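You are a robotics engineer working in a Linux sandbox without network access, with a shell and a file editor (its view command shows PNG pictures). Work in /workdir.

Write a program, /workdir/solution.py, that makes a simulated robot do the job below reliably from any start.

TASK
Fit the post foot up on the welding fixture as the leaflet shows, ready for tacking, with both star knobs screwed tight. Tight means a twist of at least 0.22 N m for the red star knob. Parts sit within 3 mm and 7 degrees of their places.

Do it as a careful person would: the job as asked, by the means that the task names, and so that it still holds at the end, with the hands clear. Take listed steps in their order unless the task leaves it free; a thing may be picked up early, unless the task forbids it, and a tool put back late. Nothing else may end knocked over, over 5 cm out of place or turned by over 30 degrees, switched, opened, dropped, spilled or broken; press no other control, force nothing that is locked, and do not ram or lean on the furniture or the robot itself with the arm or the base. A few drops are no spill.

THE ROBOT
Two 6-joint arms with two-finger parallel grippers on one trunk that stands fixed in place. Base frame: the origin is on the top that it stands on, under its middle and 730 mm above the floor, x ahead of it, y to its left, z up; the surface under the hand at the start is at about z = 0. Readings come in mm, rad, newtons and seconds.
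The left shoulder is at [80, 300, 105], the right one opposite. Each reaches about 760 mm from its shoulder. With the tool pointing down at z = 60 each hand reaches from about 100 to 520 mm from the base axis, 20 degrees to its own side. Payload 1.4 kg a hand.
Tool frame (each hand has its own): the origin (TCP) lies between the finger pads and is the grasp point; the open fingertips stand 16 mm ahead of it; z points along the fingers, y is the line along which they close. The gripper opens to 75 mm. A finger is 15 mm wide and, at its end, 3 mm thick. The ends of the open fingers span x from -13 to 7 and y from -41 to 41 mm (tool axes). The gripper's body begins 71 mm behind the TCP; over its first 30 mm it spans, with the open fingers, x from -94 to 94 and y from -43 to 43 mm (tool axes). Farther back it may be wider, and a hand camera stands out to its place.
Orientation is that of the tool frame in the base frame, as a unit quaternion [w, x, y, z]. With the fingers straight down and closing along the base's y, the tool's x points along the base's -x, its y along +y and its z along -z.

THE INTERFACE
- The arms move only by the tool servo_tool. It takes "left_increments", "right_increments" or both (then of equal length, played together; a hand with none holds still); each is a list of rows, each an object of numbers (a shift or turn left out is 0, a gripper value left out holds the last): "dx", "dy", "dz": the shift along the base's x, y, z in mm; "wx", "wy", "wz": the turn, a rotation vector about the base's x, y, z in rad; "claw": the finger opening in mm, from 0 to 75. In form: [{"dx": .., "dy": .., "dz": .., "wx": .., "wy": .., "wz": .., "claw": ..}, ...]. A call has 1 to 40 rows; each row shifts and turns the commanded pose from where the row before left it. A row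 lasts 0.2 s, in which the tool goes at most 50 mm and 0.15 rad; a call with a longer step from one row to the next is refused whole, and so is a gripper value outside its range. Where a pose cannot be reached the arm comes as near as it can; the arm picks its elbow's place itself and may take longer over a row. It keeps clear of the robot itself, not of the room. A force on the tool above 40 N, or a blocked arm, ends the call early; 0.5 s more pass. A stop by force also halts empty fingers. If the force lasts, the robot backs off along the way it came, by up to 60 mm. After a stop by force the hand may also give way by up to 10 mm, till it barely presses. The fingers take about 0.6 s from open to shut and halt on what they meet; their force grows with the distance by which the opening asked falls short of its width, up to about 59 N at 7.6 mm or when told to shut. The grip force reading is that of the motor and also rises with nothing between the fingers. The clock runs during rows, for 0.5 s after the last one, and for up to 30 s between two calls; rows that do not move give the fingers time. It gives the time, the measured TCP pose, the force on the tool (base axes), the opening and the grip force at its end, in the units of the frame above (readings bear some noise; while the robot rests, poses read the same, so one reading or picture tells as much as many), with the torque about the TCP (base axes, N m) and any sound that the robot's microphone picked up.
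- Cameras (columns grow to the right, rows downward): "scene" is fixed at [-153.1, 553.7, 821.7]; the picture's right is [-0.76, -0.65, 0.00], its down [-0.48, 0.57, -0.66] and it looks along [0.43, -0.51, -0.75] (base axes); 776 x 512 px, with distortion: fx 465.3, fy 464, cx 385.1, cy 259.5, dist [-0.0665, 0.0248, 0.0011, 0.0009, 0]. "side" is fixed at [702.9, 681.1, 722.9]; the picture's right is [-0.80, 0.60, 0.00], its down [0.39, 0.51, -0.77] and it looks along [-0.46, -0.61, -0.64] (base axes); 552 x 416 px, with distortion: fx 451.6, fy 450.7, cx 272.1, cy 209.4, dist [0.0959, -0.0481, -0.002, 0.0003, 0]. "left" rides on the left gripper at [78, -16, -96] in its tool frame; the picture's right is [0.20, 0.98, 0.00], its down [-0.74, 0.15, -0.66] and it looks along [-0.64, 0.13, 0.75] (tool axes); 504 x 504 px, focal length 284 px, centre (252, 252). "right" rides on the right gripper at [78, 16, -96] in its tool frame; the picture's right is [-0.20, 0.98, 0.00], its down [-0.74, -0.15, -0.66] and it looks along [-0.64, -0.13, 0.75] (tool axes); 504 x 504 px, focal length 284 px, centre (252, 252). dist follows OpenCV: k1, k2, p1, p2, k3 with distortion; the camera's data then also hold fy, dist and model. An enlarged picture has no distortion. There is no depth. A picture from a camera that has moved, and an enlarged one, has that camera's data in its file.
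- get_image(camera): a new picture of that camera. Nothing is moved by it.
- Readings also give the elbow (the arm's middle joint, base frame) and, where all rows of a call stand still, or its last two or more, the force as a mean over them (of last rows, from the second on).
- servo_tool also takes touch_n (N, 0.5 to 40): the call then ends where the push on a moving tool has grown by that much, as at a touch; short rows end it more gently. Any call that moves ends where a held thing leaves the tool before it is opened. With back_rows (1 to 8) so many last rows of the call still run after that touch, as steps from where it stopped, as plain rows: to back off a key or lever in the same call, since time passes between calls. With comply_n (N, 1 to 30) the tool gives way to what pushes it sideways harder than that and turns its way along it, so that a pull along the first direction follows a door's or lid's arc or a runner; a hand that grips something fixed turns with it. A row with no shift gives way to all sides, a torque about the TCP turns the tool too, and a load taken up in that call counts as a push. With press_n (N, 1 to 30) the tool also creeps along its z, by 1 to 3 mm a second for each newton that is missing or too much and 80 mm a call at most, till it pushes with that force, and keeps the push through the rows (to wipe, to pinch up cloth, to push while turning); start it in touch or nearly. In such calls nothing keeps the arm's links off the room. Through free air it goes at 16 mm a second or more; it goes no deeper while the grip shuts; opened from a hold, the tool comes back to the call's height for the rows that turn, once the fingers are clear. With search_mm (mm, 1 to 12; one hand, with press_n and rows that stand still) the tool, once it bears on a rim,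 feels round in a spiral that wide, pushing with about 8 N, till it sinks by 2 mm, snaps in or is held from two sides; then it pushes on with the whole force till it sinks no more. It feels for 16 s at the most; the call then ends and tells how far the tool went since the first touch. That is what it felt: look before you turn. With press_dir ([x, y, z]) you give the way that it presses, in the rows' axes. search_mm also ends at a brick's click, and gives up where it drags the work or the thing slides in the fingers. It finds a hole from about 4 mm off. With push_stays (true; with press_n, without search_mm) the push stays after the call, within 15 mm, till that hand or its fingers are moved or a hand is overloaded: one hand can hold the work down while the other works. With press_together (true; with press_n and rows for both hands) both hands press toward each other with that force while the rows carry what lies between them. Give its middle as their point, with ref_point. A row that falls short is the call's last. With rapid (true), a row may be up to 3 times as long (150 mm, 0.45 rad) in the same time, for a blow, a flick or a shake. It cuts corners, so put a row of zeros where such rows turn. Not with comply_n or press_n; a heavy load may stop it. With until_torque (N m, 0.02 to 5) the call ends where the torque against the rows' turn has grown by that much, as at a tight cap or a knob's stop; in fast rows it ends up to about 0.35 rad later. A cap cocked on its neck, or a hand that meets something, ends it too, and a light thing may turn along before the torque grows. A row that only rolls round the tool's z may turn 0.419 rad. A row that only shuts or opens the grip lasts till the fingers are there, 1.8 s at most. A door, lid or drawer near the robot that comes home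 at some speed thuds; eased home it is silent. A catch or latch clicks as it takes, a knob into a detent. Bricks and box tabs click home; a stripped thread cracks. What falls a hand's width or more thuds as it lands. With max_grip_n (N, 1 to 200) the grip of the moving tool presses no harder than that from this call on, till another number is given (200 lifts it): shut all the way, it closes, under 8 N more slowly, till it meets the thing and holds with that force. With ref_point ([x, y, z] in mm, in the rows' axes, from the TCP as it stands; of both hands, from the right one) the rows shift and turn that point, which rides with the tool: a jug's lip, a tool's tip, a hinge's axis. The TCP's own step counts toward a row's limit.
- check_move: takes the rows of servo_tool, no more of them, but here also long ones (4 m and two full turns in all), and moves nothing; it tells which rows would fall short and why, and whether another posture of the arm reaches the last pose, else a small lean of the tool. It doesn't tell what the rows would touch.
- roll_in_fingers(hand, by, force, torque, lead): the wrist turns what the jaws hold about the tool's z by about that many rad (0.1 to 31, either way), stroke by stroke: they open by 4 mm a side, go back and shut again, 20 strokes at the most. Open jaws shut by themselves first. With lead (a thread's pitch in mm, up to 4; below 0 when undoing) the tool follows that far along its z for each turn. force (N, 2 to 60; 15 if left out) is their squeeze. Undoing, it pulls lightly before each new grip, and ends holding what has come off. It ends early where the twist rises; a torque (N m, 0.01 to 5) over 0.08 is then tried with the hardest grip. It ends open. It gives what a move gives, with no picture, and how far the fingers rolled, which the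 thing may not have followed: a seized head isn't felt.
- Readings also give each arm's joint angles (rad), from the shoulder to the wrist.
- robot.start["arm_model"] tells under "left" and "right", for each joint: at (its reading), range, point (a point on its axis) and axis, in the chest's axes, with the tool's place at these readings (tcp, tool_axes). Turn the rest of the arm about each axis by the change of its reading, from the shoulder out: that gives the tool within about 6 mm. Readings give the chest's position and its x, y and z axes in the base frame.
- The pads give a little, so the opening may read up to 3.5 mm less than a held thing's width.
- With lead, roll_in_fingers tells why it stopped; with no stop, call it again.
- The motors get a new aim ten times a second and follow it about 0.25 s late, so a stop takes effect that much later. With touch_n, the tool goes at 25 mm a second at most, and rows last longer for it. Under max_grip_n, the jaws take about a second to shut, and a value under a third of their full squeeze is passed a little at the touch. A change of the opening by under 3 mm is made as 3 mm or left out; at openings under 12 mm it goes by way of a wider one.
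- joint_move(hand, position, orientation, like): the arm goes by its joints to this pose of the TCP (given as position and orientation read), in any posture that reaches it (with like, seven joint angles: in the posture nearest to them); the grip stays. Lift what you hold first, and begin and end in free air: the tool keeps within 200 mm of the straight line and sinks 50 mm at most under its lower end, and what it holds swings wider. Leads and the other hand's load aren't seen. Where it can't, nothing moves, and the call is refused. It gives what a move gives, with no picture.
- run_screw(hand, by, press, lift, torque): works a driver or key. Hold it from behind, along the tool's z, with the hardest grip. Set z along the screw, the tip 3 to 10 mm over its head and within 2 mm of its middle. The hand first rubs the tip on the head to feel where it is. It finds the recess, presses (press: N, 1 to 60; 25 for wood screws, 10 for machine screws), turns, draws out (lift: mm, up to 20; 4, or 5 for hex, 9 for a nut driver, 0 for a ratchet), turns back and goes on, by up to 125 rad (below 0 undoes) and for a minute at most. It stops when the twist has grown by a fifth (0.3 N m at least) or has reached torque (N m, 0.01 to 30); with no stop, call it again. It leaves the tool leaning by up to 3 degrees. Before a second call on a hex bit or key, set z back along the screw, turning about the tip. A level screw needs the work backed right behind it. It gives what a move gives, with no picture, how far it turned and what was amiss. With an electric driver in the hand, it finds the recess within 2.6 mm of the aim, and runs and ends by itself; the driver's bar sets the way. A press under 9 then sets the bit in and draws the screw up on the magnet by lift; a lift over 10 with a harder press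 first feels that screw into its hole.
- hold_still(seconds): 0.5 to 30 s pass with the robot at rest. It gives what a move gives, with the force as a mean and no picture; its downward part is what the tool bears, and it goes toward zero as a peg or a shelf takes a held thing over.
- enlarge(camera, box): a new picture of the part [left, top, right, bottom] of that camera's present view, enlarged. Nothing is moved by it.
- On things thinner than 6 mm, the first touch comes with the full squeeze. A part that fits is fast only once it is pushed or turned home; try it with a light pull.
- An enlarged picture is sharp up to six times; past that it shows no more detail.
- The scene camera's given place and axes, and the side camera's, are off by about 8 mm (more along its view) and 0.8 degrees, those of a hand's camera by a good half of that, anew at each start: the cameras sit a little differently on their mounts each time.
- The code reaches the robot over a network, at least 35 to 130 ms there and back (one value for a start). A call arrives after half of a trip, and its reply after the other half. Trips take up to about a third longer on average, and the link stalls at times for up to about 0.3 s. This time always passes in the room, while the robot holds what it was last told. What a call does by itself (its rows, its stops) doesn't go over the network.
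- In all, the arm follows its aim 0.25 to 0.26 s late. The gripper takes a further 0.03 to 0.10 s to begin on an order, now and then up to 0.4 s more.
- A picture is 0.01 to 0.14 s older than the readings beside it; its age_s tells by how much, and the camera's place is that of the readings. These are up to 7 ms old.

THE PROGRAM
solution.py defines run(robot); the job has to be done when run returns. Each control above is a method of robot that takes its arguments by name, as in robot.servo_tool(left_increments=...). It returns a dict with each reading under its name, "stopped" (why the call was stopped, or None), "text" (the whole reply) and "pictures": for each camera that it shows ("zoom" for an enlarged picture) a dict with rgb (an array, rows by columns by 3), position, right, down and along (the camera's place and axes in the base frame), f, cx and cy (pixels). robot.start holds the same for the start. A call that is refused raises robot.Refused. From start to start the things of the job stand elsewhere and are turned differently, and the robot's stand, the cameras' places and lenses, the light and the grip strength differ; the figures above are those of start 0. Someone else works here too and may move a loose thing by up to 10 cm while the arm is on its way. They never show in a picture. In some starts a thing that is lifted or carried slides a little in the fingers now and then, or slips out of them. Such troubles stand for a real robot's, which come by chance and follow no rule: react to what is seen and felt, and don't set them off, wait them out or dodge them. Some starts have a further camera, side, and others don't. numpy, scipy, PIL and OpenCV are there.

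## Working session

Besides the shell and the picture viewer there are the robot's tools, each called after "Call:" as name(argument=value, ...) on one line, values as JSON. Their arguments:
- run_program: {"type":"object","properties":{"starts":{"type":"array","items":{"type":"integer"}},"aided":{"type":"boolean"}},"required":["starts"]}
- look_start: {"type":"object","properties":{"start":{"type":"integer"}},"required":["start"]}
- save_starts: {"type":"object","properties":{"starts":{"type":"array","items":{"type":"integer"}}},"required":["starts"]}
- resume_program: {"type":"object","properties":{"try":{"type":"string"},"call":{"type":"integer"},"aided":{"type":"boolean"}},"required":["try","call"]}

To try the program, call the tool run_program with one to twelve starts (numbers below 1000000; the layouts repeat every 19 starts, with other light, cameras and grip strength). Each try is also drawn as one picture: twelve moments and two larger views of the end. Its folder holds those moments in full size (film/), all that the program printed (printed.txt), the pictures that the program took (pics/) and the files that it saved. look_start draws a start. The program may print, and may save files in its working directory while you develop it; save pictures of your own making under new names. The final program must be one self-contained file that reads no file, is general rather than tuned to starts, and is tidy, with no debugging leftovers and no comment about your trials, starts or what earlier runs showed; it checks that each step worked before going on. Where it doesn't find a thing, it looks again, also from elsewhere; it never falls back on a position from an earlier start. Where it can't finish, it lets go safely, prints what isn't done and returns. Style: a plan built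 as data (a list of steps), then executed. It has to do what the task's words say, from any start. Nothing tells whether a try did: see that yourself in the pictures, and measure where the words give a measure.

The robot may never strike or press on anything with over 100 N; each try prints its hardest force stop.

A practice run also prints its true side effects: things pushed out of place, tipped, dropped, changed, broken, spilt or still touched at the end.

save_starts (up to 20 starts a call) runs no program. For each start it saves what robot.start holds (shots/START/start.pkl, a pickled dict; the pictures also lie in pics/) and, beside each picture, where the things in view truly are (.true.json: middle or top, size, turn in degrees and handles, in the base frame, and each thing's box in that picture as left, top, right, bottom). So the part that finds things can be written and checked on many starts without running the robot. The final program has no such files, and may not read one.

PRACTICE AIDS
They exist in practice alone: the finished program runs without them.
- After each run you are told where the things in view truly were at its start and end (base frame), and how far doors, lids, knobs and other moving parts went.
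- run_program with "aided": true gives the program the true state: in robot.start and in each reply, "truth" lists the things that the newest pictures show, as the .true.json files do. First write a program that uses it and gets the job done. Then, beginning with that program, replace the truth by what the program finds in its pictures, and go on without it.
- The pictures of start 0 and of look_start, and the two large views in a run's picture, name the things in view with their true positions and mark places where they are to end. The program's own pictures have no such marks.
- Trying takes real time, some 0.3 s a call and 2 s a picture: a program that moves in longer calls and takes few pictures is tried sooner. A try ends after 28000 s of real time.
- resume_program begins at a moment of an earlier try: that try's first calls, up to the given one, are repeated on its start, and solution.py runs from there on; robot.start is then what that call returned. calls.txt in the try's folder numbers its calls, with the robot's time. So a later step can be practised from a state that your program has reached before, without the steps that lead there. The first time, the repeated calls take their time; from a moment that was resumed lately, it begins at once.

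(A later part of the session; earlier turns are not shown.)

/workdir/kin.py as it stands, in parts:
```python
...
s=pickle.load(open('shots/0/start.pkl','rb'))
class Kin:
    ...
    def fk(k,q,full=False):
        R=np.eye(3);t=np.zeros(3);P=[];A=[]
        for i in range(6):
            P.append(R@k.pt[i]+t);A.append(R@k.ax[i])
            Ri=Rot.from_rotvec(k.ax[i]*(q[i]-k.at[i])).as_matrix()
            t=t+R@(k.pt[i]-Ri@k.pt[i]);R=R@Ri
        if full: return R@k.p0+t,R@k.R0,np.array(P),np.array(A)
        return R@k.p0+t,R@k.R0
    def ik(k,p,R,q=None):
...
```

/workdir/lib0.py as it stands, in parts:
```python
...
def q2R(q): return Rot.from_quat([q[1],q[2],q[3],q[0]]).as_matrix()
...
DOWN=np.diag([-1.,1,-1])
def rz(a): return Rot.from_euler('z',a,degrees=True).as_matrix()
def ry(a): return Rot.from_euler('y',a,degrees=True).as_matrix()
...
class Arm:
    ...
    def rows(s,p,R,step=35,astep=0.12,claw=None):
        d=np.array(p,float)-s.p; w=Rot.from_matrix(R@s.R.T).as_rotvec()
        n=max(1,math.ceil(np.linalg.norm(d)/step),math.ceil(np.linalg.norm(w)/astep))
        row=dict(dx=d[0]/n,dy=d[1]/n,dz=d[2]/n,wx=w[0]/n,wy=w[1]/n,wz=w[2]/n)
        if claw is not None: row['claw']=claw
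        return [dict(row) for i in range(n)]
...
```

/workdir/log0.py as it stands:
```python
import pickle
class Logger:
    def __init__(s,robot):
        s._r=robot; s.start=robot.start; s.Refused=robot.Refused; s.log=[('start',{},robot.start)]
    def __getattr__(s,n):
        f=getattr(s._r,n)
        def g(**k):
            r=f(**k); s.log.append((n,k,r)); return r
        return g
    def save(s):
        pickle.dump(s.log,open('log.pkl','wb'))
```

```bash
cd /workdir; cat > fitk0.py <<'E'
from kin import *
from scipy.optimize import least_squares
import sys
def grav(K,q):
    p,R,P,A=K.fk(q,True)
    ms=[(1,(P[1]+P[2])/2,1.4),(2,(P[2]+P[3])/2,1.0),(3,(P[3]+P[4])/2,.45),(4,(P[4]+P[5])/2,.4),(5,p+R@[-40,0,-90],.8)]
    tau=np.zeros(6)
    for j in range(6):
        for l,c,m in ms:
            if l>=j: tau[j]+=A[j]@np.cross((c-P[j])/1000,[0,0,-9.81*m])
    return tau
for run in sys.argv[1:]:
  D=pickle.load(open(run+'/pnp.pkl','rb')); st=pickle.load(open(run+'/log.pkl','rb'))[0][2]
  for h in ('right','left'):
    K=Kin(st,h); d=[x for x in D if x['h']==h]
    # nominal camera mount and exact joints
    X=[K.fk(x['q']) for x in d]
    tc=np.mean([R.T@(x['t0']-p) for (p,R),x in zip(X,d)],0); Rc=Rot.from_matrix([R.T@x['R0'] for (p,R),x in zip(X,d)]).mean().as_matrix()
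    print(h,'mount',tc.round(2),'sd',np.std([R.T@(x['t0']-p) for (p,R),x in zip(X,d)],0).round(2))
    prev=K.at
    for x in d:
        R=x['R0']@Rc.T; x['qq']=K.ik(x['t0']-R@tc,R,x['q'])[0]; x['tau']=grav(K,x['qq']); x['s']=np.sign(x['q']-prev); prev=x['q']
    print(' dq sd',np.std([x['qq']-x['q'] for x in d],0).round(4))
    d=[x for x in d if abs(x['r'][1]-8.7)<.4]
    for mode in (0,1,2,3):
      def f(z):
        r=[]
        for x in d:
            q=x['qq']+z[:6]/100+(mode>0)*z[15:21]*x['tau']/100+(mode>1)*z[21:27]*x['s']/100+(mode>2)*z[27:33]*np.tanh(x['tau']*10)/100
            p,R=K.fk(q); t=p+R@(tc+z[6:9]); Rr=R@Rc@Rot.from_rotvec(z[9:12]/100).as_matrix()
            r.append(np.r_[t-x['t']-z[12:15],200*Rot.from_matrix(Rr@x['R'].T).as_rotvec()])
        return np.r_[np.ravel(r),z*.02]
      o=least_squares(f,np.zeros(33),loss='cauchy',f_scale=1.); z=o.x
      r=o.fun[:-33].reshape(-1,6); print(mode,'med|r|',np.median(abs(r),0).round(2),'off',np.degrees(z[:6]/100).round(2),'cam',z[6:9].round(1),np.degrees(z[9:12]/100).round(2),'F',z[12:15].round(1))
      if mode==3: print('   comp',z[15:21].round(2),'bl',np.degrees(z[21:27]/100).round(2),'blg',np.degrees(z[27:33]/100).round(2))
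E
python3 fitk0.py runs/007_start0 runs/007_start19
```

```text
right mount [ 78.44  15.94 -95.62] sd [0.48 0.51 0.23]
 dq sd [0.0012 0.0013 0.0019 0.0008 0.0008 0.0013]
0 med|r| [0.59 0.36 0.35 0.31 0.32 0.41] off [ 0.37 -0.04  0.06 -0.06  1.83 -1.6 ] cam [-2.8  0.1 -2.4] [-0.09  1.27 -1.48] F [  7.  -10.2   5.1]
1 med|r| [0.56 0.3  0.28 0.19 0.21 0.49] off [ 0.3  -0.62 -0.25  0.04  1.8  -1.63] cam [-2.8  0.1 -1.5] [-0.02  1.29 -1.48] F [  6.6 -11.1   5.6]
2 med|r| [0.19 0.12 0.21 0.14 0.13 0.17] off [ 0.3  -0.3  -0.8   0.04  1.8  -1.63] cam [-2.8  0.1 -1.6] [-0.03  1.29 -1.51] F [  7.3 -10.4   5.4]
3 med|r| [0.17 0.14 0.22 0.16 0.14 0.15] off [ 0.3  -0.16 -0.38 -0.07  1.83 -1.63] cam [-2.9  0.1 -1.6] [-0.04  1.31 -1.49] F [  7.3 -10.4   5.3]
   comp [-0.    0.06  0.18  0.46 -1.44  0.07] bl [-0.13 -0.06 -0.02 -0.03 -0.07 -0.09] blg [ 0.   -0.16 -0.37  0.11  0.25  0.19]
left mount [ 78.38 -16.49 -96.78] sd [0.37 0.44 0.22]
 dq sd [0.001  0.0015 0.0024 0.0015 0.001  0.0009]
0 med|r| [0.72 0.39 0.96 0.56 0.3  0.39] off [-0.3   0.66  0.19 -1.64  1.42 -5.06] cam [ 2.8  3.8 -0.7] [ 0.09 -1.08  1.67] F [13.8  2.2  4.3]
1 med|r| [0.7  0.44 0.56 0.49 0.23 0.36] off [-0.29 -0.3  -4.35 -0.87  1.36 -5.04] cam [2.6 3.8 1. ] [ 0.17 -1.03  1.71] F [13.7  2.1  6.3]
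2 med|r| [0.35 0.25 0.46 0.38 0.17 0.37] off [-0.15 -0.07 -4.04 -1.14  1.39 -5.01] cam [2.6 3.9 1.5] [ 0.17 -1.    1.61] F [14.1  0.8  4. ]
3 med|r| [0.36 0.31 0.44 0.36 0.21 0.35] off [-0.15 -0.05 -2.07 -2.95  1.38 -5.01] cam [2.7 3.9 1.4] [ 0.16 -1.    1.61] F [14.1  0.8  3.7]
   comp [-0.    0.19  1.13 -0.35 -1.5   0.16] bl [-0.13 -0.07 -0.03 -0.03 -0.04 -0.03] blg [-0.   -0.05 -2.08  1.79  0.26 -0.05]
right mount [ 78.65  15.9  -95.18] sd [0.56 0.38 0.18]
 dq sd [0.001  0.001  0.0019 0.0009 0.0012 0.0011]
0 med|r| [0.5  0.48 0.23 0.33 0.21 0.63] off [ 0.46 -0.03  0.24 -0.15  1.88 -2.24] cam [-2.3 -1.4 -8. ] [-0.34  0.91 -1.17] F [  6.7 -10.2   4.7]
1 med|r| [0.42 0.37 0.22 0.15 0.13 0.56] off [ 0.45 -0.61  0.24 -0.23  1.86 -2.24] cam [-2.3 -1.4 -7.1] [-0.26  0.92 -1.17] F [  6.1 -10.9   4.5]
2 med|r| [0.15 0.15 0.3  0.11 0.16 0.13] off [ 0.43 -0.3  -0.16 -0.16  1.85 -2.24] cam [-2.3 -1.3 -7.4] [-0.27  0.93 -1.2 ] F [  6.8 -10.2   4.8]
3 med|r| [0.15 0.13 0.25 0.11 0.12 0.14] off [ 0.42 -0.16 -0.06 -0.33  1.87 -2.24] cam [-2.3 -1.3 -7.5] [-0.28  0.94 -1.19] F [  6.7 -10.3   4.8]
   comp [ 0.    0.06  0.08  0.39 -0.52 -0.05] bl [-0.15 -0.06 -0.03 -0.04 -0.06 -0.09] blg [ 0.   -0.16 -0.06  0.19  0.15 -0.1 ]
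left mount [ 78.19 -16.59 -96.67] sd [0.45 0.35 0.24]
 dq sd [0.0008 0.002  0.0025 0.0016 0.0009 0.0007]
0 med|r| [0.74 0.33 0.73 0.67 0.34 0.38] off [-0.28  0.69  0.16 -1.69  1.3  -5.28] cam [ 4.   4.7 -4.6] [ 0.06 -0.86  1.2 ] F [13.9  1.2  4.2]
1 med|r| [0.8  0.32 0.68 0.49 0.27 0.42] off [-0.24 -0.04 -2.26 -1.32  1.29 -5.27] cam [ 4.   4.7 -3.6] [ 0.14 -0.83  1.21] F [13.5  1.5  5.2]
2 med|r| [0.41 0.25 0.61 0.44 0.23 0.33] off [-0.19 -0.09 -2.05 -1.32  1.3  -5.3 ] cam [ 4.1  4.8 -3.4] [ 0.12 -0.8   1.13] F [13.7  1.4  4.5]
3 med|r| [0.42 0.21 0.62 0.38 0.24 0.32] off [-0.2  -0.07 -1.08 -3.02  1.29 -5.31] cam [ 4.1  4.9 -3.4] [ 0.12 -0.8   1.13] F [13.8  1.4  4.3]
   comp [ 0.    0.16  0.65 -0.37 -2.3   0.05] bl [-0.13 -0.07 -0.02 -0.04 -0.06 -0.05] blg [ 0.   -0.06 -1.09  1.71  0.33 -0.14]
```

```bash
cd /workdir; sed -n '/^class Kin/,/^if __name__/p' kin.py | head -n -1 > kin1.py; cat > mv0.py <<'E'
class Mover:
    def __init__(s,robot,h):
        s.robot=robot;s.h=h;s.K=Kin(robot.start,h);s.q=s.K.at.copy();s.pc,s.Rc=s.K.fk(s.q)
    def solve(s,p,R):
        az=np.arctan2(p[1]-(300 if s.h=='left' else -300),p[0]-60)
        q,e,m=s.K.ik(np.array(p,float),R,np.array([az*(-1 if s.h=='left' else 1),.4,1.3,1.0,1.57,0]))
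        if e>1 or m.min()<0: print('unreachable',s.h,p,e,m.round(2))
        return q
    def toq(s,qq,zmin=-10,claw=None,**k):
        n=int(np.abs(qq-s.q).max()/0.07)+1; rows=[]
        for t in np.linspace(0,1,n+1)[1:]:
            p,R=s.K.fk(s.q+(qq-s.q)*t)
            d=p-s.pc;w=Rot.from_matrix(R@s.Rc.T).as_rotvec(); s.pc,s.Rc=p,R
            rows.append(dict(dx=d[0],dy=d[1],dz=d[2],wx=w[0],wy=w[1],wz=w[2]))
        s.q=qq
        rows+=[{} if claw is None else {'claw':claw}]
        while rows:
            s.r=s.robot.servo_tool(**{s.h+'_increments':rows[:40]},**k); rows=rows[40:]
            if s.r['stopped']: print(s.r['stopped'])
        return s.r
    def go(s,p,R,**k): return s.toq(s.solve(p,R),**k)
    def claw(s,w,**k):
        s.r=s.robot.servo_tool(**{s.h+'_increments':[{'claw':w},{},{}]},**k); return s.r
    def aim(s,P,zoom,corr=None):
        p,R=np.array(s.r[s.h+'_position']),q2R(s.r[s.h+'_orientation'])
        if corr is not None: R=Rot.from_rotvec(np.radians(corr)).as_matrix()@R
        sg=1 if s.h=='left' else -1
        C=R@np.array([[.2*sg,.98,0],[-.74,.15*sg,-.66],[-.64,.13*sg,.75]]).T; t=p+R@[78,-16*sg,-96]
        X=C.T@(np.array(P)-t); u=X[:2]/X[2]*284+252; hw=252/zoom; u=np.clip(u,hw,504-hw)
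        return s.robot.enlarge(camera=s.h,box=[int(u[0]-hw),int(u[1]-hw),int(u[0]+hw),int(u[1]+hw)])
def fixed_zoom(robot,cam,P,size):
    c=robot.start['pictures'][cam]; X=np.array([c['right'],c['down'],c['along']])@(np.array(P)-c['position'])
    x=X[:2]/X[2]; x*=1+c['dist'][0]*x@x; u=x*c['f']+[c['cx'],c['cy']]; H,W=c['rgb'].shape[:2]
    hh=size/2*c['f']/X[2]; hw=hh*W/H; u=np.clip(u,[hw,hh],[W-hw,H-hh])
    return robot.enlarge(camera=cam,box=[int(u[0]-hw),int(u[1]-hh),int(u[0]+hw),int(u[1]+hh)])
E
cat lib0.py log0.py kin1.py mv0.py > solution.py; cat >> solution.py <<'E'
def run(robot):
    robot=Logger(robot)
    L=Mover(robot,'left');Rr=Mover(robot,'right')
    # own fingers at several openings
    for M in (L,Rr):
        M.claw(75)
    Rr.go([230,-560,140],rz(-55)@DOWN)
    L.go([250,560,140],rz(55)@DOWN)
    for M in (L,Rr):
        for w in (75,50,25,5,75):
            M.claw(w); robot.get_image(camera=M.h)
            if w in (25,5): robot.enlarge(camera=M.h,box=[170,160,338,328])
    # the left gripper seen by the right camera
    L.go([330,300,180],ry(-15)@DOWN)
    Rr.go([330,-300,200],ry(-25)@DOWN)
    Rr.go([290,-90,200],rz(55)@ry(-42)@rz(0)@DOWN)
    for yaw in (-130,-100,-70,-40,-10,20,50):
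        L.go([370,90,140],rz(yaw)@DOWN)
        robot.get_image(camera='right')
        fixed_zoom(robot,'side',[370,90,200],260)
    robot.save()
E
```

```text
(no output)
```

Call:
run_program(starts=[0], aided=true)

```text
start 0: the program ran to its end; ended at 54 s after 52 calls; force stops 0; side effects: none; picture: runs/008_start0/film.png
truly, at the start (base frame, mm): slotted sole plate middle [420.0, -320.0, 18.0], turned -90.0 degrees; crown plate middle [420.0, -460.0, 17.0], turned -90.0 degrees; socket pipe middle [402.0, -62.0, 43.0], turned -85.0 degrees; rest bar middle [190.0, 440.0, 14.0], turned -87.0 degrees; locating pin middle [576.0, 173.0, 24.0], turned -176.0 degrees; heel post middle [397.0, 32.0, 21.0], turned 91.0 degrees; clamp strap middle [485.0, 299.0, 6.0], turned -63.0 degrees; gusset plate middle [272.0, -479.0, 31.0], turned -90.0 degrees; cheek plate middle [272.0, -330.0, 40.0], turned -90.0 degrees; web plate middle [272.0, -408.0, 36.0], turned -90.0 degrees; rest bar middle [99.0, 24.0, 14.0], turned 115.0 degrees; locating pin middle [150.0, 321.0, 24.0], turned 100.0 degrees; heel post middle [364.0, 427.0, 21.0], turned 104.0 degrees; clamp strap middle [163.0, 111.0, 6.0], turned -154.0 degrees; gusset plate middle [328.0, -479.0, 31.0], turned -90.0 degrees; cheek plate middle [328.0, -330.0, 40.0], turned -90.0 degrees
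truly, at the end (base frame, mm): slotted sole plate middle [420.0, -320.0, 18.0], turned -90.0 degrees; crown plate middle [420.0, -460.0, 17.0], turned -90.0 degrees; socket pipe middle [402.0, -62.0, 43.0], turned -85.0 degrees; rest bar middle [190.0, 440.0, 14.0], turned -87.0 degrees; locating pin middle [576.0, 173.0, 24.0], turned -176.0 degrees; heel post middle [397.0, 32.0, 21.0], turned 91.0 degrees; clamp strap middle [485.0, 299.0, 6.0], turned -63.0 degrees; gusset plate middle [272.0, -479.0, 31.0], turned -90.0 degrees; cheek plate middle [272.0, -330.0, 40.0], turned -90.0 degrees; web plate middle [272.0, -408.0, 36.0], turned -90.0 degrees; rest bar middle [99.0, 24.0, 14.0], turned 115.0 degrees; locating pin middle [150.0, 321.0, 24.0], turned 100.0 degrees; heel post middle [364.0, 427.0, 21.0], turned 104.0 degrees; clamp strap middle [163.0, 111.0, 6.0], turned -154.0 degrees; gusset plate middle [328.0, -479.0, 31.0], turned -90.0 degrees; cheek plate middle [328.0, -330.0, 40.0], turned -90.0 degrees
unreachable left [370, 90, 140] 0.014531716191638264 [ 2.36  1.48  0.98 -0.01  1.54  1.5 ]
unreachable left [370, 90, 140] 0.0005596403728704847 [ 2.41  1.44  0.92 -0.04  1.54  1.97]
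unreachable left [370, 90, 140] 0.004339775045866642 [ 2.47  1.46  0.94 -0.02  1.54  1.68]
```

```bash
cd /workdir; cat > sh.py <<'E'
import pickle,cv2,numpy as np,glob,sys
def last(): return sorted(glob.glob('runs/*'))[-1]
def pics(run):
    L=pickle.load(open(run+'/log.pkl','rb'))
    return [(i,k,list(r['pictures'].values())[0]) for i,(n,k,r) in enumerate(L) if n in('get_image','enlarge')],L
def sheet(ims,cols,name='v/a.png',gamma=1.,scale=1.,labels=None):
    H=max(i.shape[0] for i in ims);W=max(i.shape[1] for i in ims); rows=-(-len(ims)//cols)
    M=np.zeros((rows*H,cols*W,3),np.uint8)
    for k,i in enumerate(ims):
        i=(255*(i/255.)**gamma).astype(np.uint8) if gamma!=1 else i.copy()
        if labels: cv2.putText(i,str(labels[k]),(4,16),0,.5,(255,255,0),1,cv2.LINE_AA)
        M[k//cols*H:k//cols*H+i.shape[0],k%cols*W:k%cols*W+i.shape[1]]=i
    if scale!=1: M=cv2.resize(M,None,fx=scale,fy=scale,interpolation=cv2.INTER_AREA if scale<1 else cv2.INTER_CUBIC)
    cv2.imwrite(name,M[:,:,::-1])
E
python3 - <<'E'
from sh import *
P,L=pics(last())
sheet([p[2]['rgb'] for p in P[:6]],3,gamma=.6)
sheet([p[2]['rgb'] for p in P[14::2]]+[P[15][2]['rgb']],4,'v/b.png',gamma=.6)
print([L[p[0]-1][2].get('left_gripper_width') for p in P[:7]])
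E
```

```text
[74.9, 50.0, 24.8, None, 5.9, None, 74.9]
```

View /workdir/v/a.png

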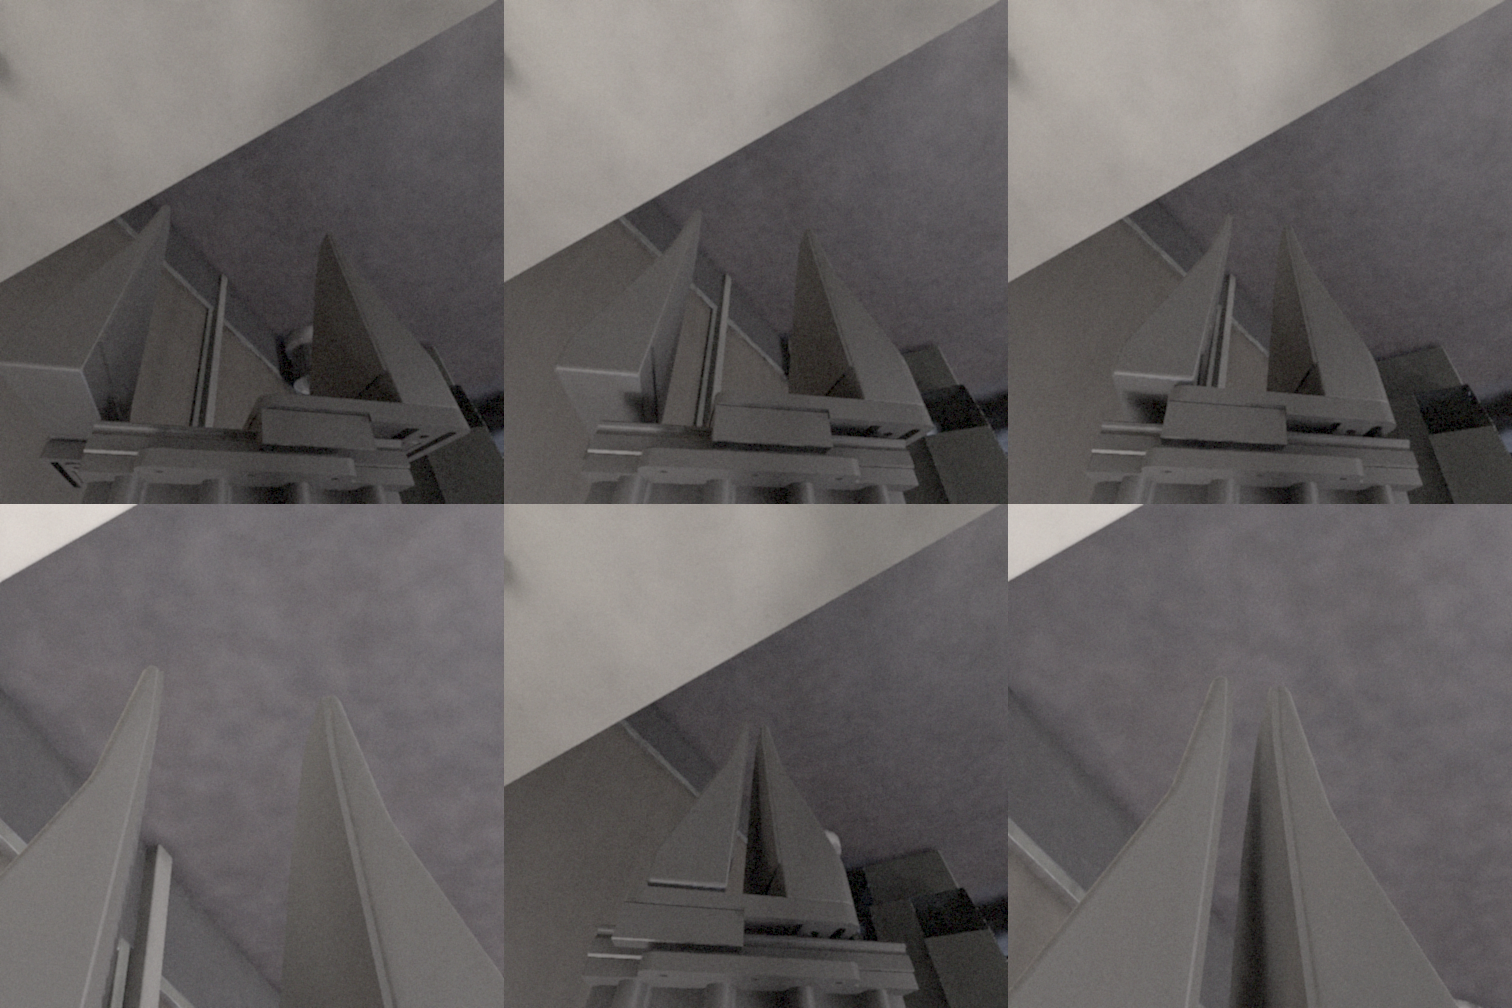

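View /workdir/v/b.png

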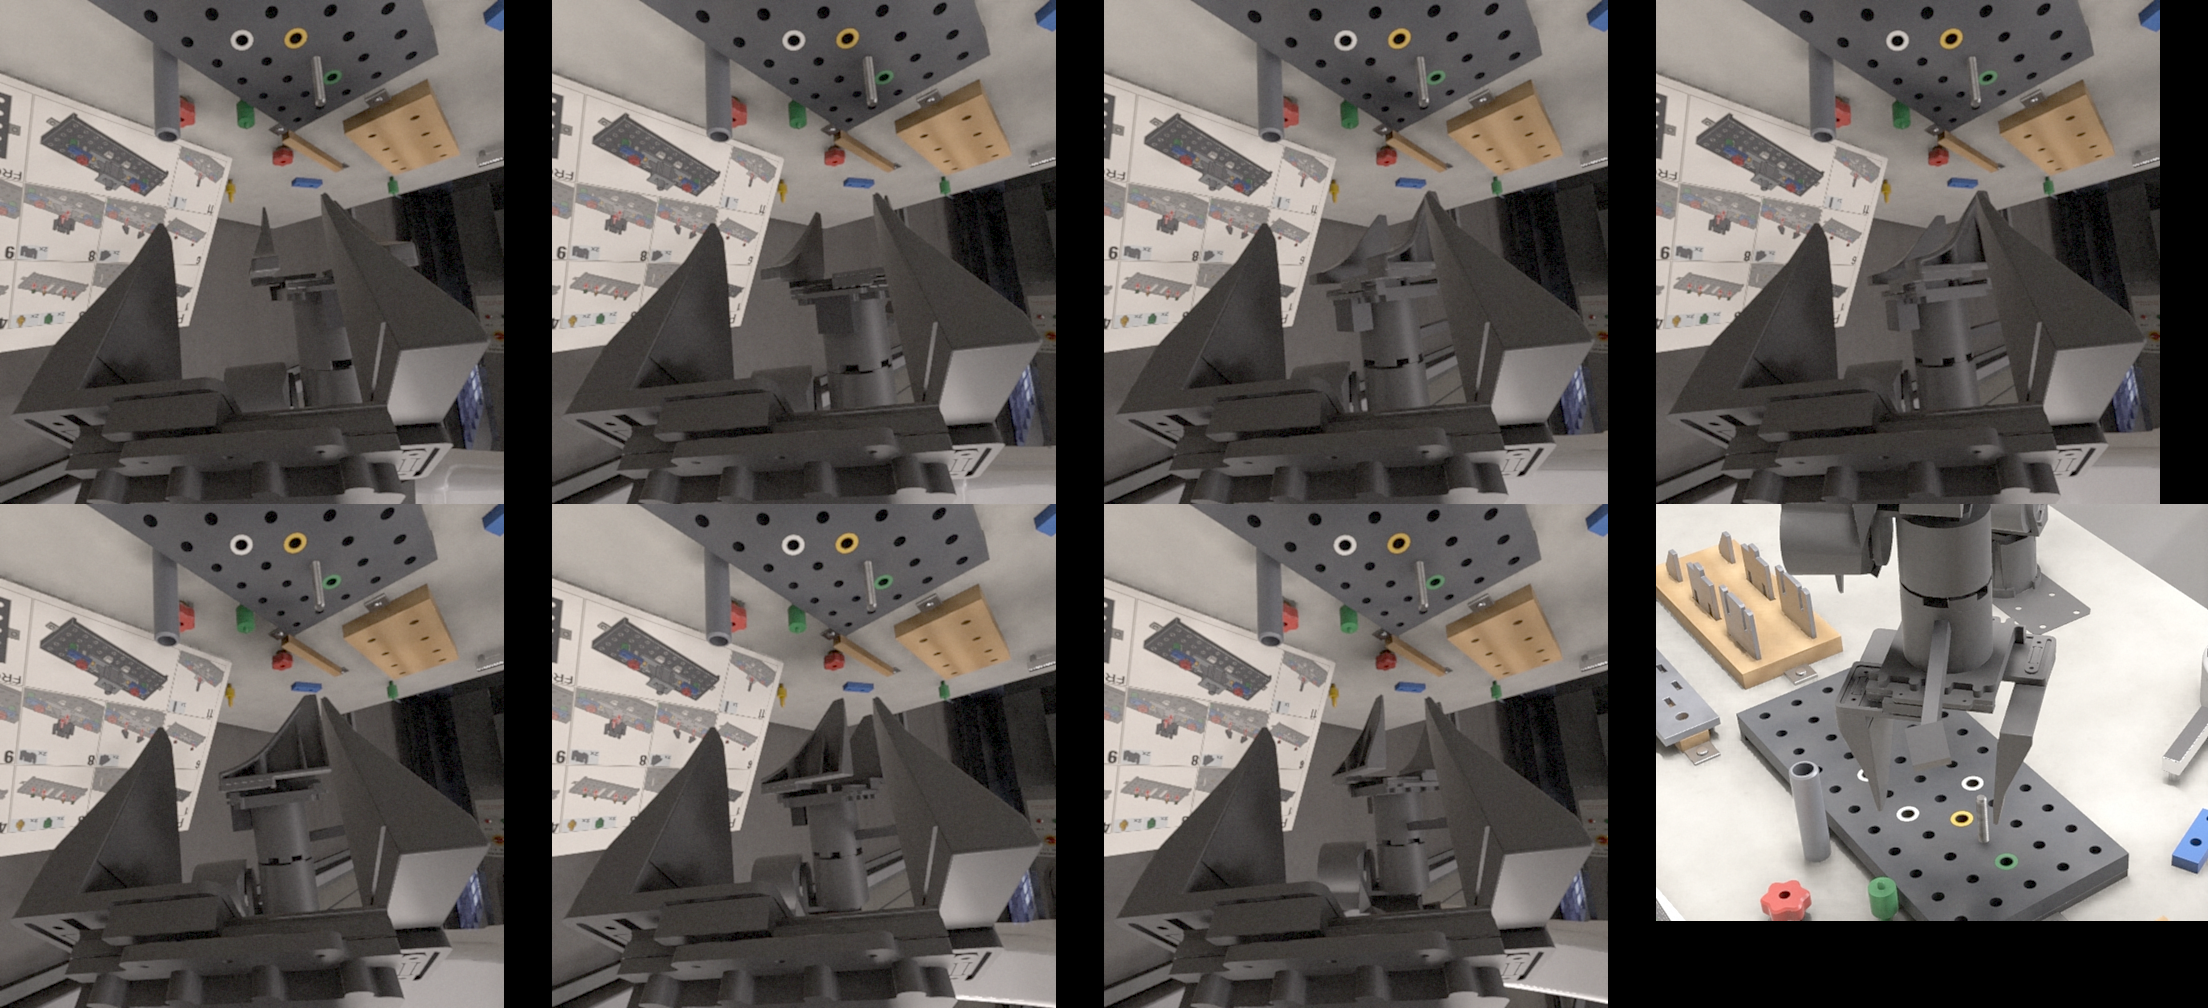

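```bash
cd /workdir; python3 - <<'E'
from sh import *
P,L=pics(last())
sheet([p[2]['rgb'] for p in P[17::2]],3,'v/b.png',gamma=.8,scale=1.2)
E
```

```text
(no output)
```

View /workdir/v/b.png

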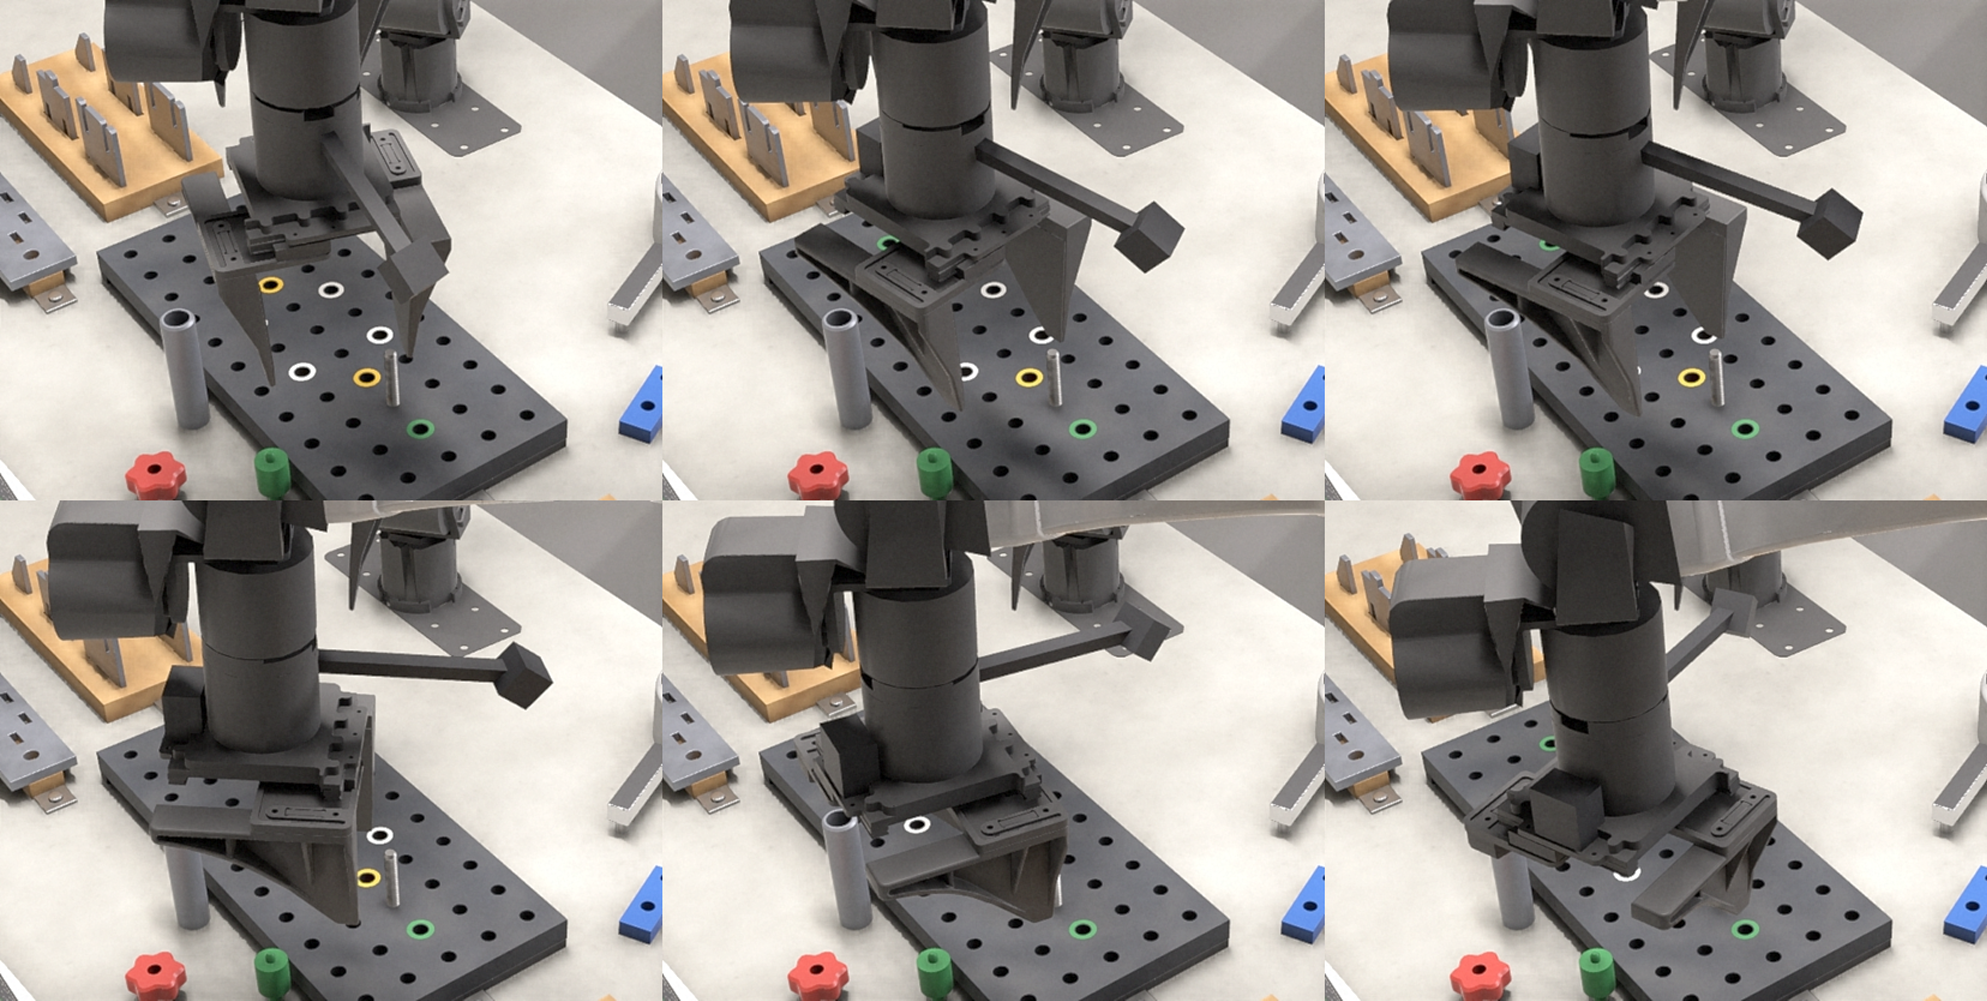

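```bash
cd /workdir; cat lib0.py log0.py kin1.py mv0.py > solution.py; cat >> solution.py <<'E'
def look(M,target,az,tilt,dist,roll=0):
    # camera looks at target from azimuth az (direction of view), tool tilted outward by tilt
    by=300 if M.h=='left' else -300
    p=np.array(target,float)
    for it in range(3):
        a=np.degrees(np.arctan2(p[1]-by,p[0]-60))
        R=rz(a)@ry(-tilt)@rz(az-a)@DOWN
        sg=1 if M.h=='left' else -1
        v=R@np.array([-.5,.1*sg,.86]); p=np.array(target)-v*dist-R@[78,-16*sg,-96]
    p[2]=max(p[2],100)
    return M.go(p,R)
def run(robot):
    robot=Logger(robot)
    L=Mover(robot,'left');Rr=Mover(robot,'right')
    cl,cr=[1.3,-3,-6],[-1.6,-2,3.6]
    P=np.array([400,540,190.]); v=P-robot.start['pictures']['side']['position']; v/=np.linalg.norm(v)
    z=np.array([.8,.6,0]); z-=v*(v@z); z/=np.linalg.norm(z)
    R0=np.array([v,np.cross(z,v),z]).T
    C=Rot.from_rotvec(np.radians(cl)).as_matrix()
    for roll in (-90,-45,0,45,90):
        L.go(P,R0@rz(roll+5))
        fixed_zoom(robot,'side',P-z*45,170)
        robot.get_image(camera='left')
    L.go([380,350,140],DOWN)
    for T,azs in (([364,427,20],(0,70)),([485,299,6],(-30,40)),([190,440,14],(30,110)),([150,321,24],(-60,60)),([460,160,10],(0,-70))):
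        for az in azs:
            look(L,T,az,5,190); L.aim(T,3,cl)
    L.go([380,300,140],DOWN)
    Rr.go([300,-450,150],DOWN)
    for T,azs,zm in (([300,-479,30],(-70,0,60),2.2),([300,-408,35],(-60,0,60),2),([300,-330,40],(-60,0,60),2),([420,-460,17],(-70,0),2.5),([420,-320,18],(0,70),1.4),([402,-62,40],(60,),2.5)):
        for az in azs:
            look(Rr,T,az,5,200); Rr.aim(T,zm,cr)
    robot.save()
E
```

```text
(no output)
```

Call:
run_program(starts=[0], aided=true)

```text
start 0: the program ran to its end; ended at 129 s after 66 calls; force stops 0; side effects: none; picture: runs/009_start0/film.png
truly, at the start (base frame, mm): slotted sole plate middle [420.0, -320.0, 18.0], turned -90.0 degrees; crown plate middle [420.0, -460.0, 17.0], turned -90.0 degrees; socket pipe middle [402.0, -62.0, 43.0], turned -85.0 degrees; rest bar middle [190.0, 440.0, 14.0], turned -87.0 degrees; locating pin middle [576.0, 173.0, 24.0], turned -176.0 degrees; heel post middle [397.0, 32.0, 21.0], turned 91.0 degrees; clamp strap middle [485.0, 299.0, 6.0], turned -63.0 degrees; gusset plate middle [272.0, -479.0, 31.0], turned -90.0 degrees; cheek plate middle [272.0, -330.0, 40.0], turned -90.0 degrees; web plate middle [272.0, -408.0, 36.0], turned -90.0 degrees; rest bar middle [99.0, 24.0, 14.0], turned 115.0 degrees; locating pin middle [150.0, 321.0, 24.0], turned 100.0 degrees; heel post middle [364.0, 427.0, 21.0], turned 104.0 degrees; clamp strap middle [163.0, 111.0, 6.0], turned -154.0 degrees; gusset plate middle [328.0, -479.0, 31.0], turned -90.0 degrees; cheek plate middle [328.0, -330.0, 40.0], turned -90.0 degrees
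truly, at the end (base frame, mm): slotted sole plate middle [420.0, -320.0, 18.0], turned -90.0 degrees; crown plate middle [420.0, -460.0, 17.0], turned -90.0 degrees; socket pipe middle [402.0, -62.0, 43.0], turned -85.0 degrees; rest bar middle [190.0, 440.0, 14.0], turned -87.0 degrees; locating pin middle [576.0, 173.0, 24.0], turned -176.0 degrees; heel post middle [397.0, 32.0, 21.0], turned 91.0 degrees; clamp strap middle [485.0, 299.0, 6.0], turned -63.0 degrees; gusset plate middle [272.0, -479.0, 31.0], turned -90.0 degrees; cheek plate middle [272.0, -330.0, 40.0], turned -90.0 degrees; web plate middle [272.0, -408.0, 36.0], turned -90.0 degrees; rest bar middle [99.0, 24.0, 14.0], turned 115.0 degrees; locating pin middle [150.0, 321.0, 24.0], turned 100.0 degrees; heel post middle [364.0, 427.0, 21.0], turned 104.0 degrees; clamp strap middle [163.0, 111.0, 6.0], turned -154.0 degrees; gusset plate middle [328.0, -479.0, 31.0], turned -90.0 degrees; cheek plate middle [328.0, -330.0, 40.0], turned -90.0 degrees
```

```bash
cd /workdir; python3 - <<'E'
from sh import *
P,L=pics(last())
sheet([p[2]['rgb'] for p in P[0:10:2]],3,'v/b.png',gamma=.7,scale=1.1)
sheet([p[2]['rgb'] for p in P[10:20]],4,'v/a.png',gamma=.8,scale=.9)
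E
```

```text
(no output)
```

View /workdir/v/b.png

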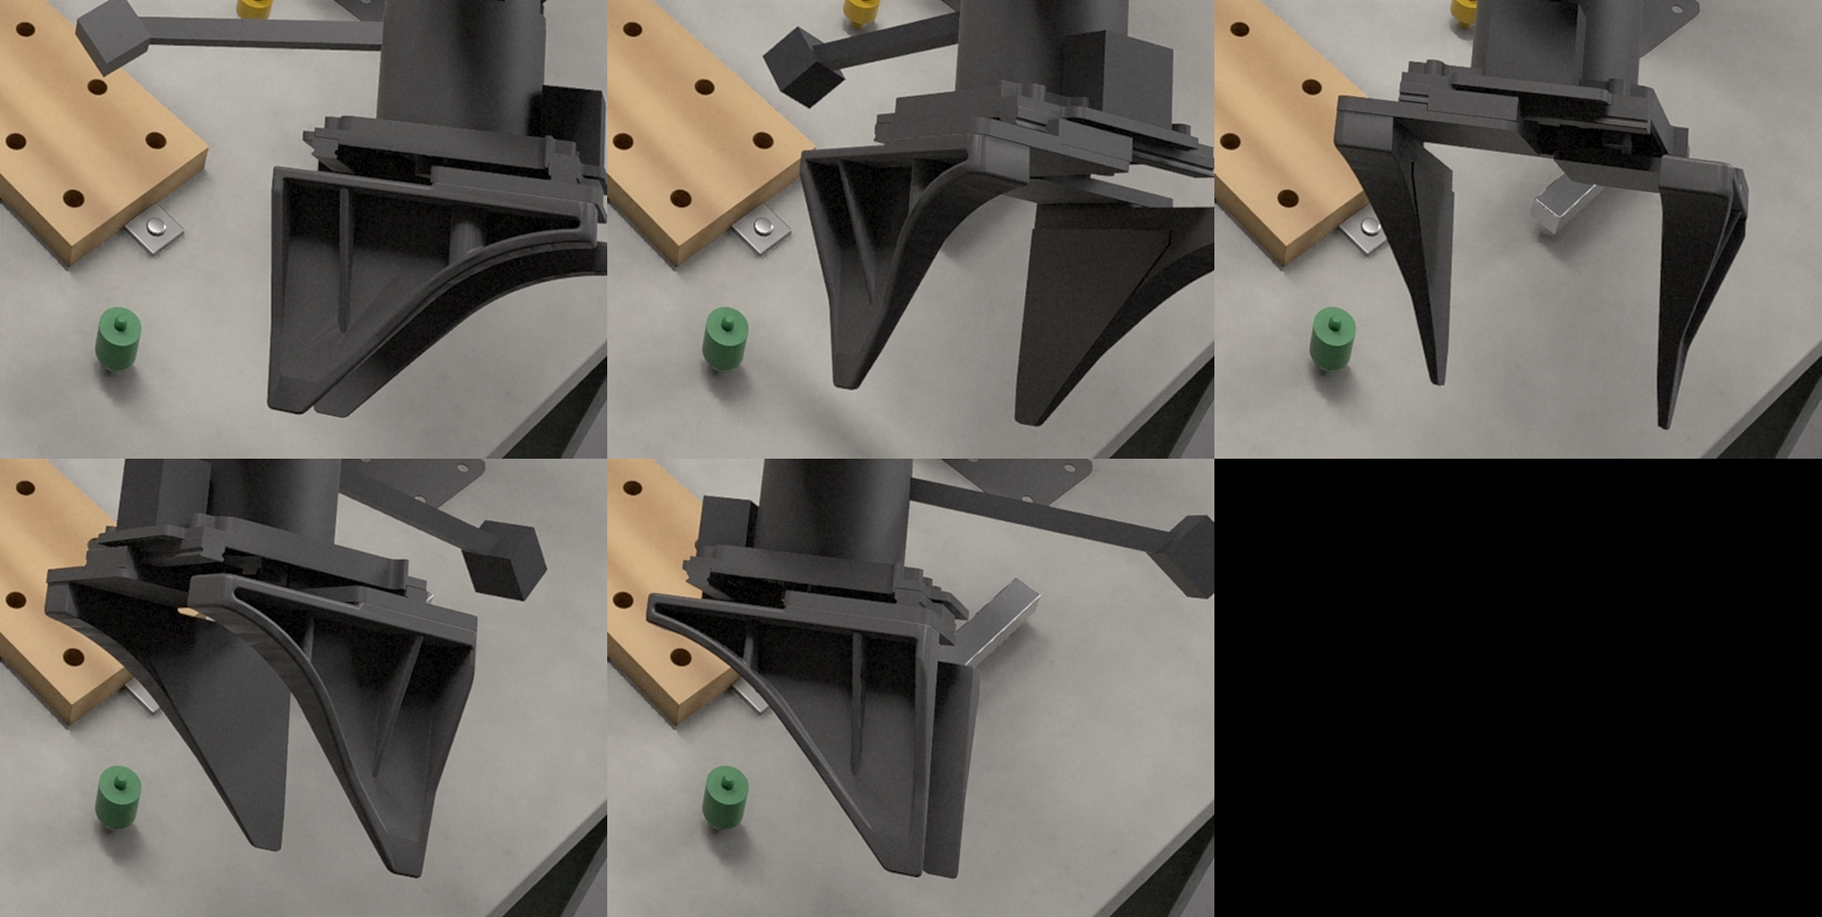

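View /workdir/v/a.png

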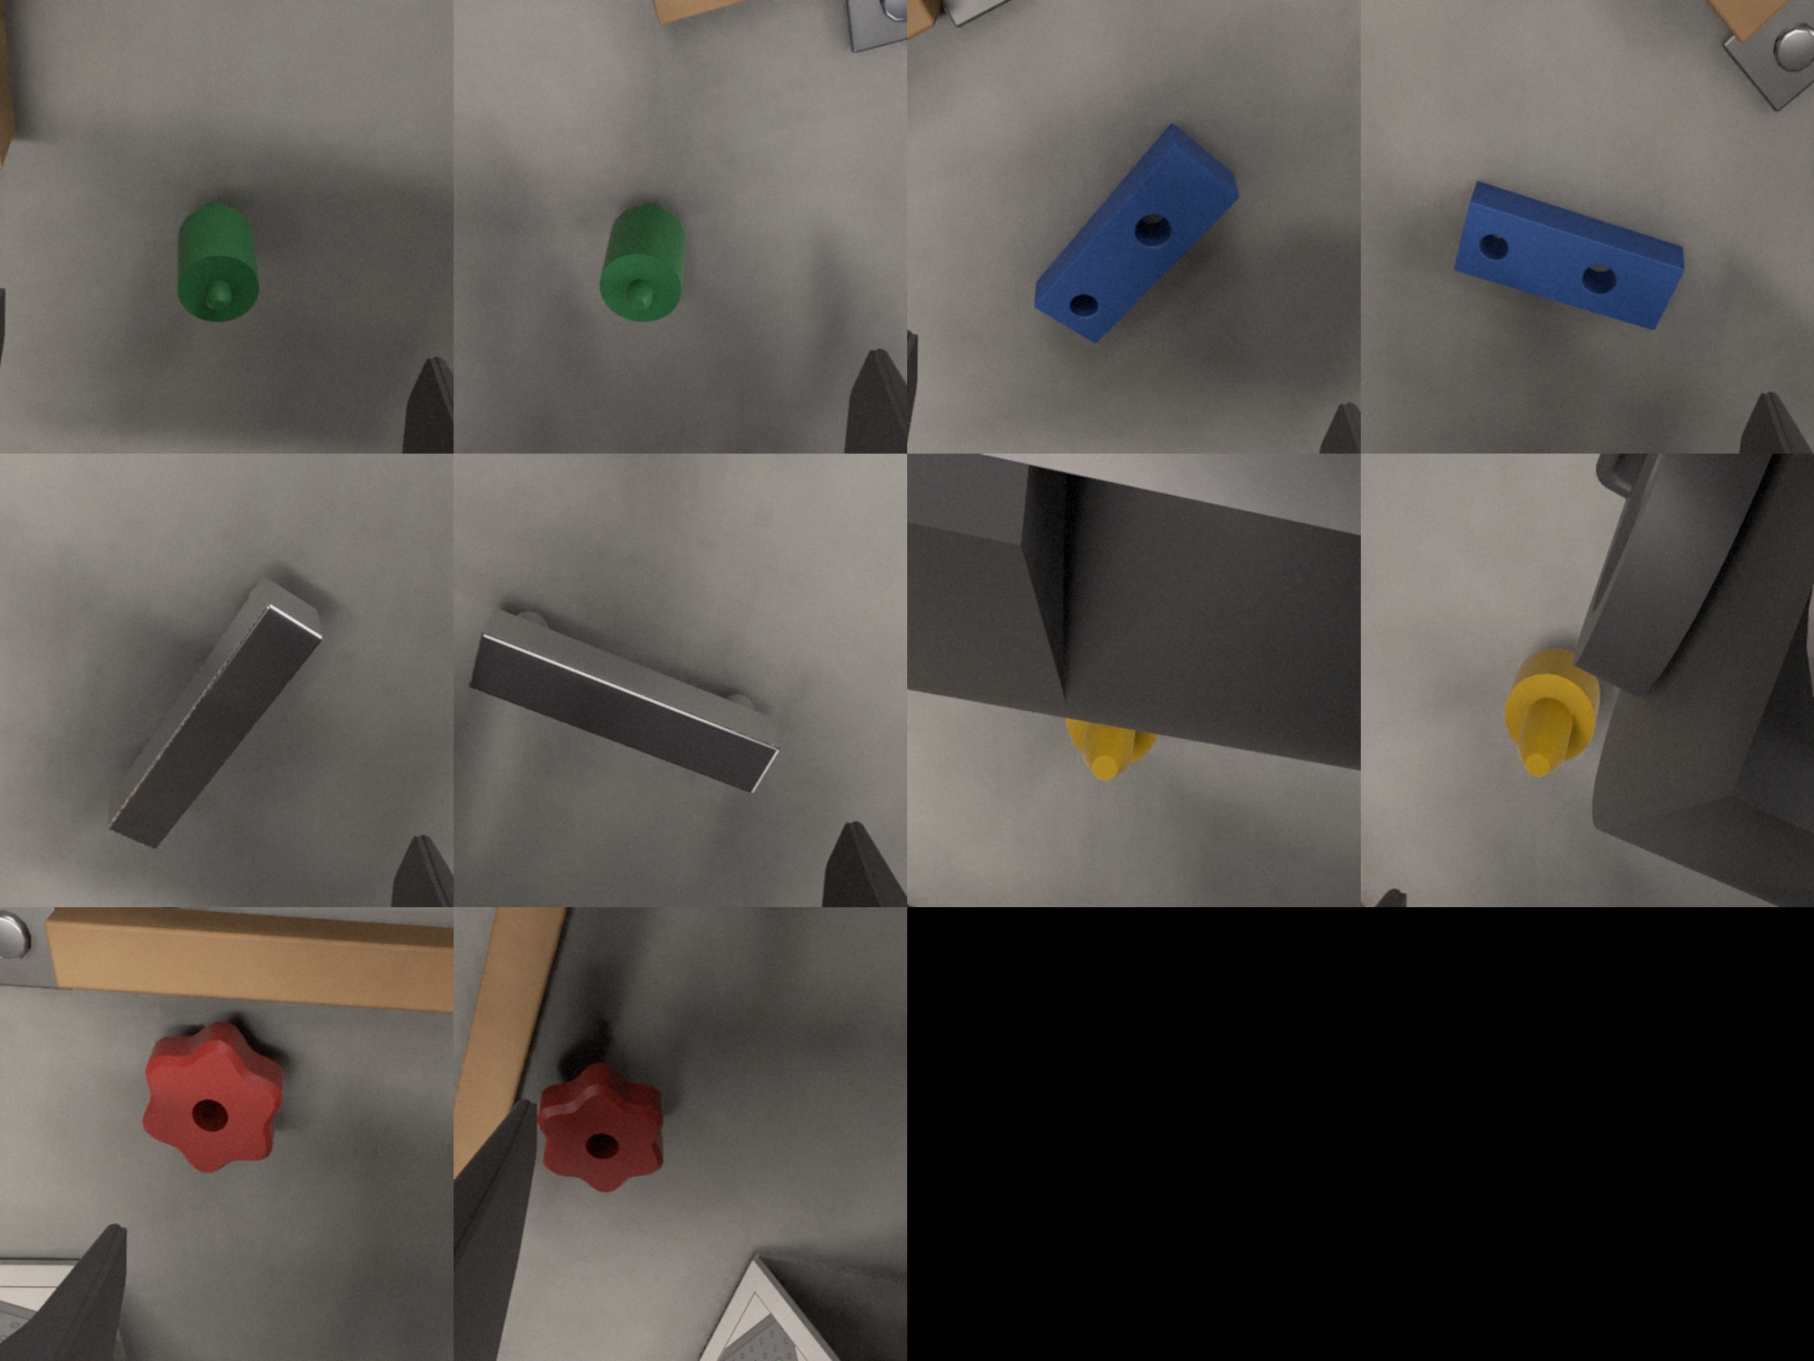

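```bash
cd /workdir; python3 - <<'E'
from sh import *
P,L=pics(last())
sheet([P[i][2]['rgb'] for i in (20,21,23,24,26,27,30,32)],4,'v/a.png',gamma=.7,scale=1)
E
```

```text
(no output)
```

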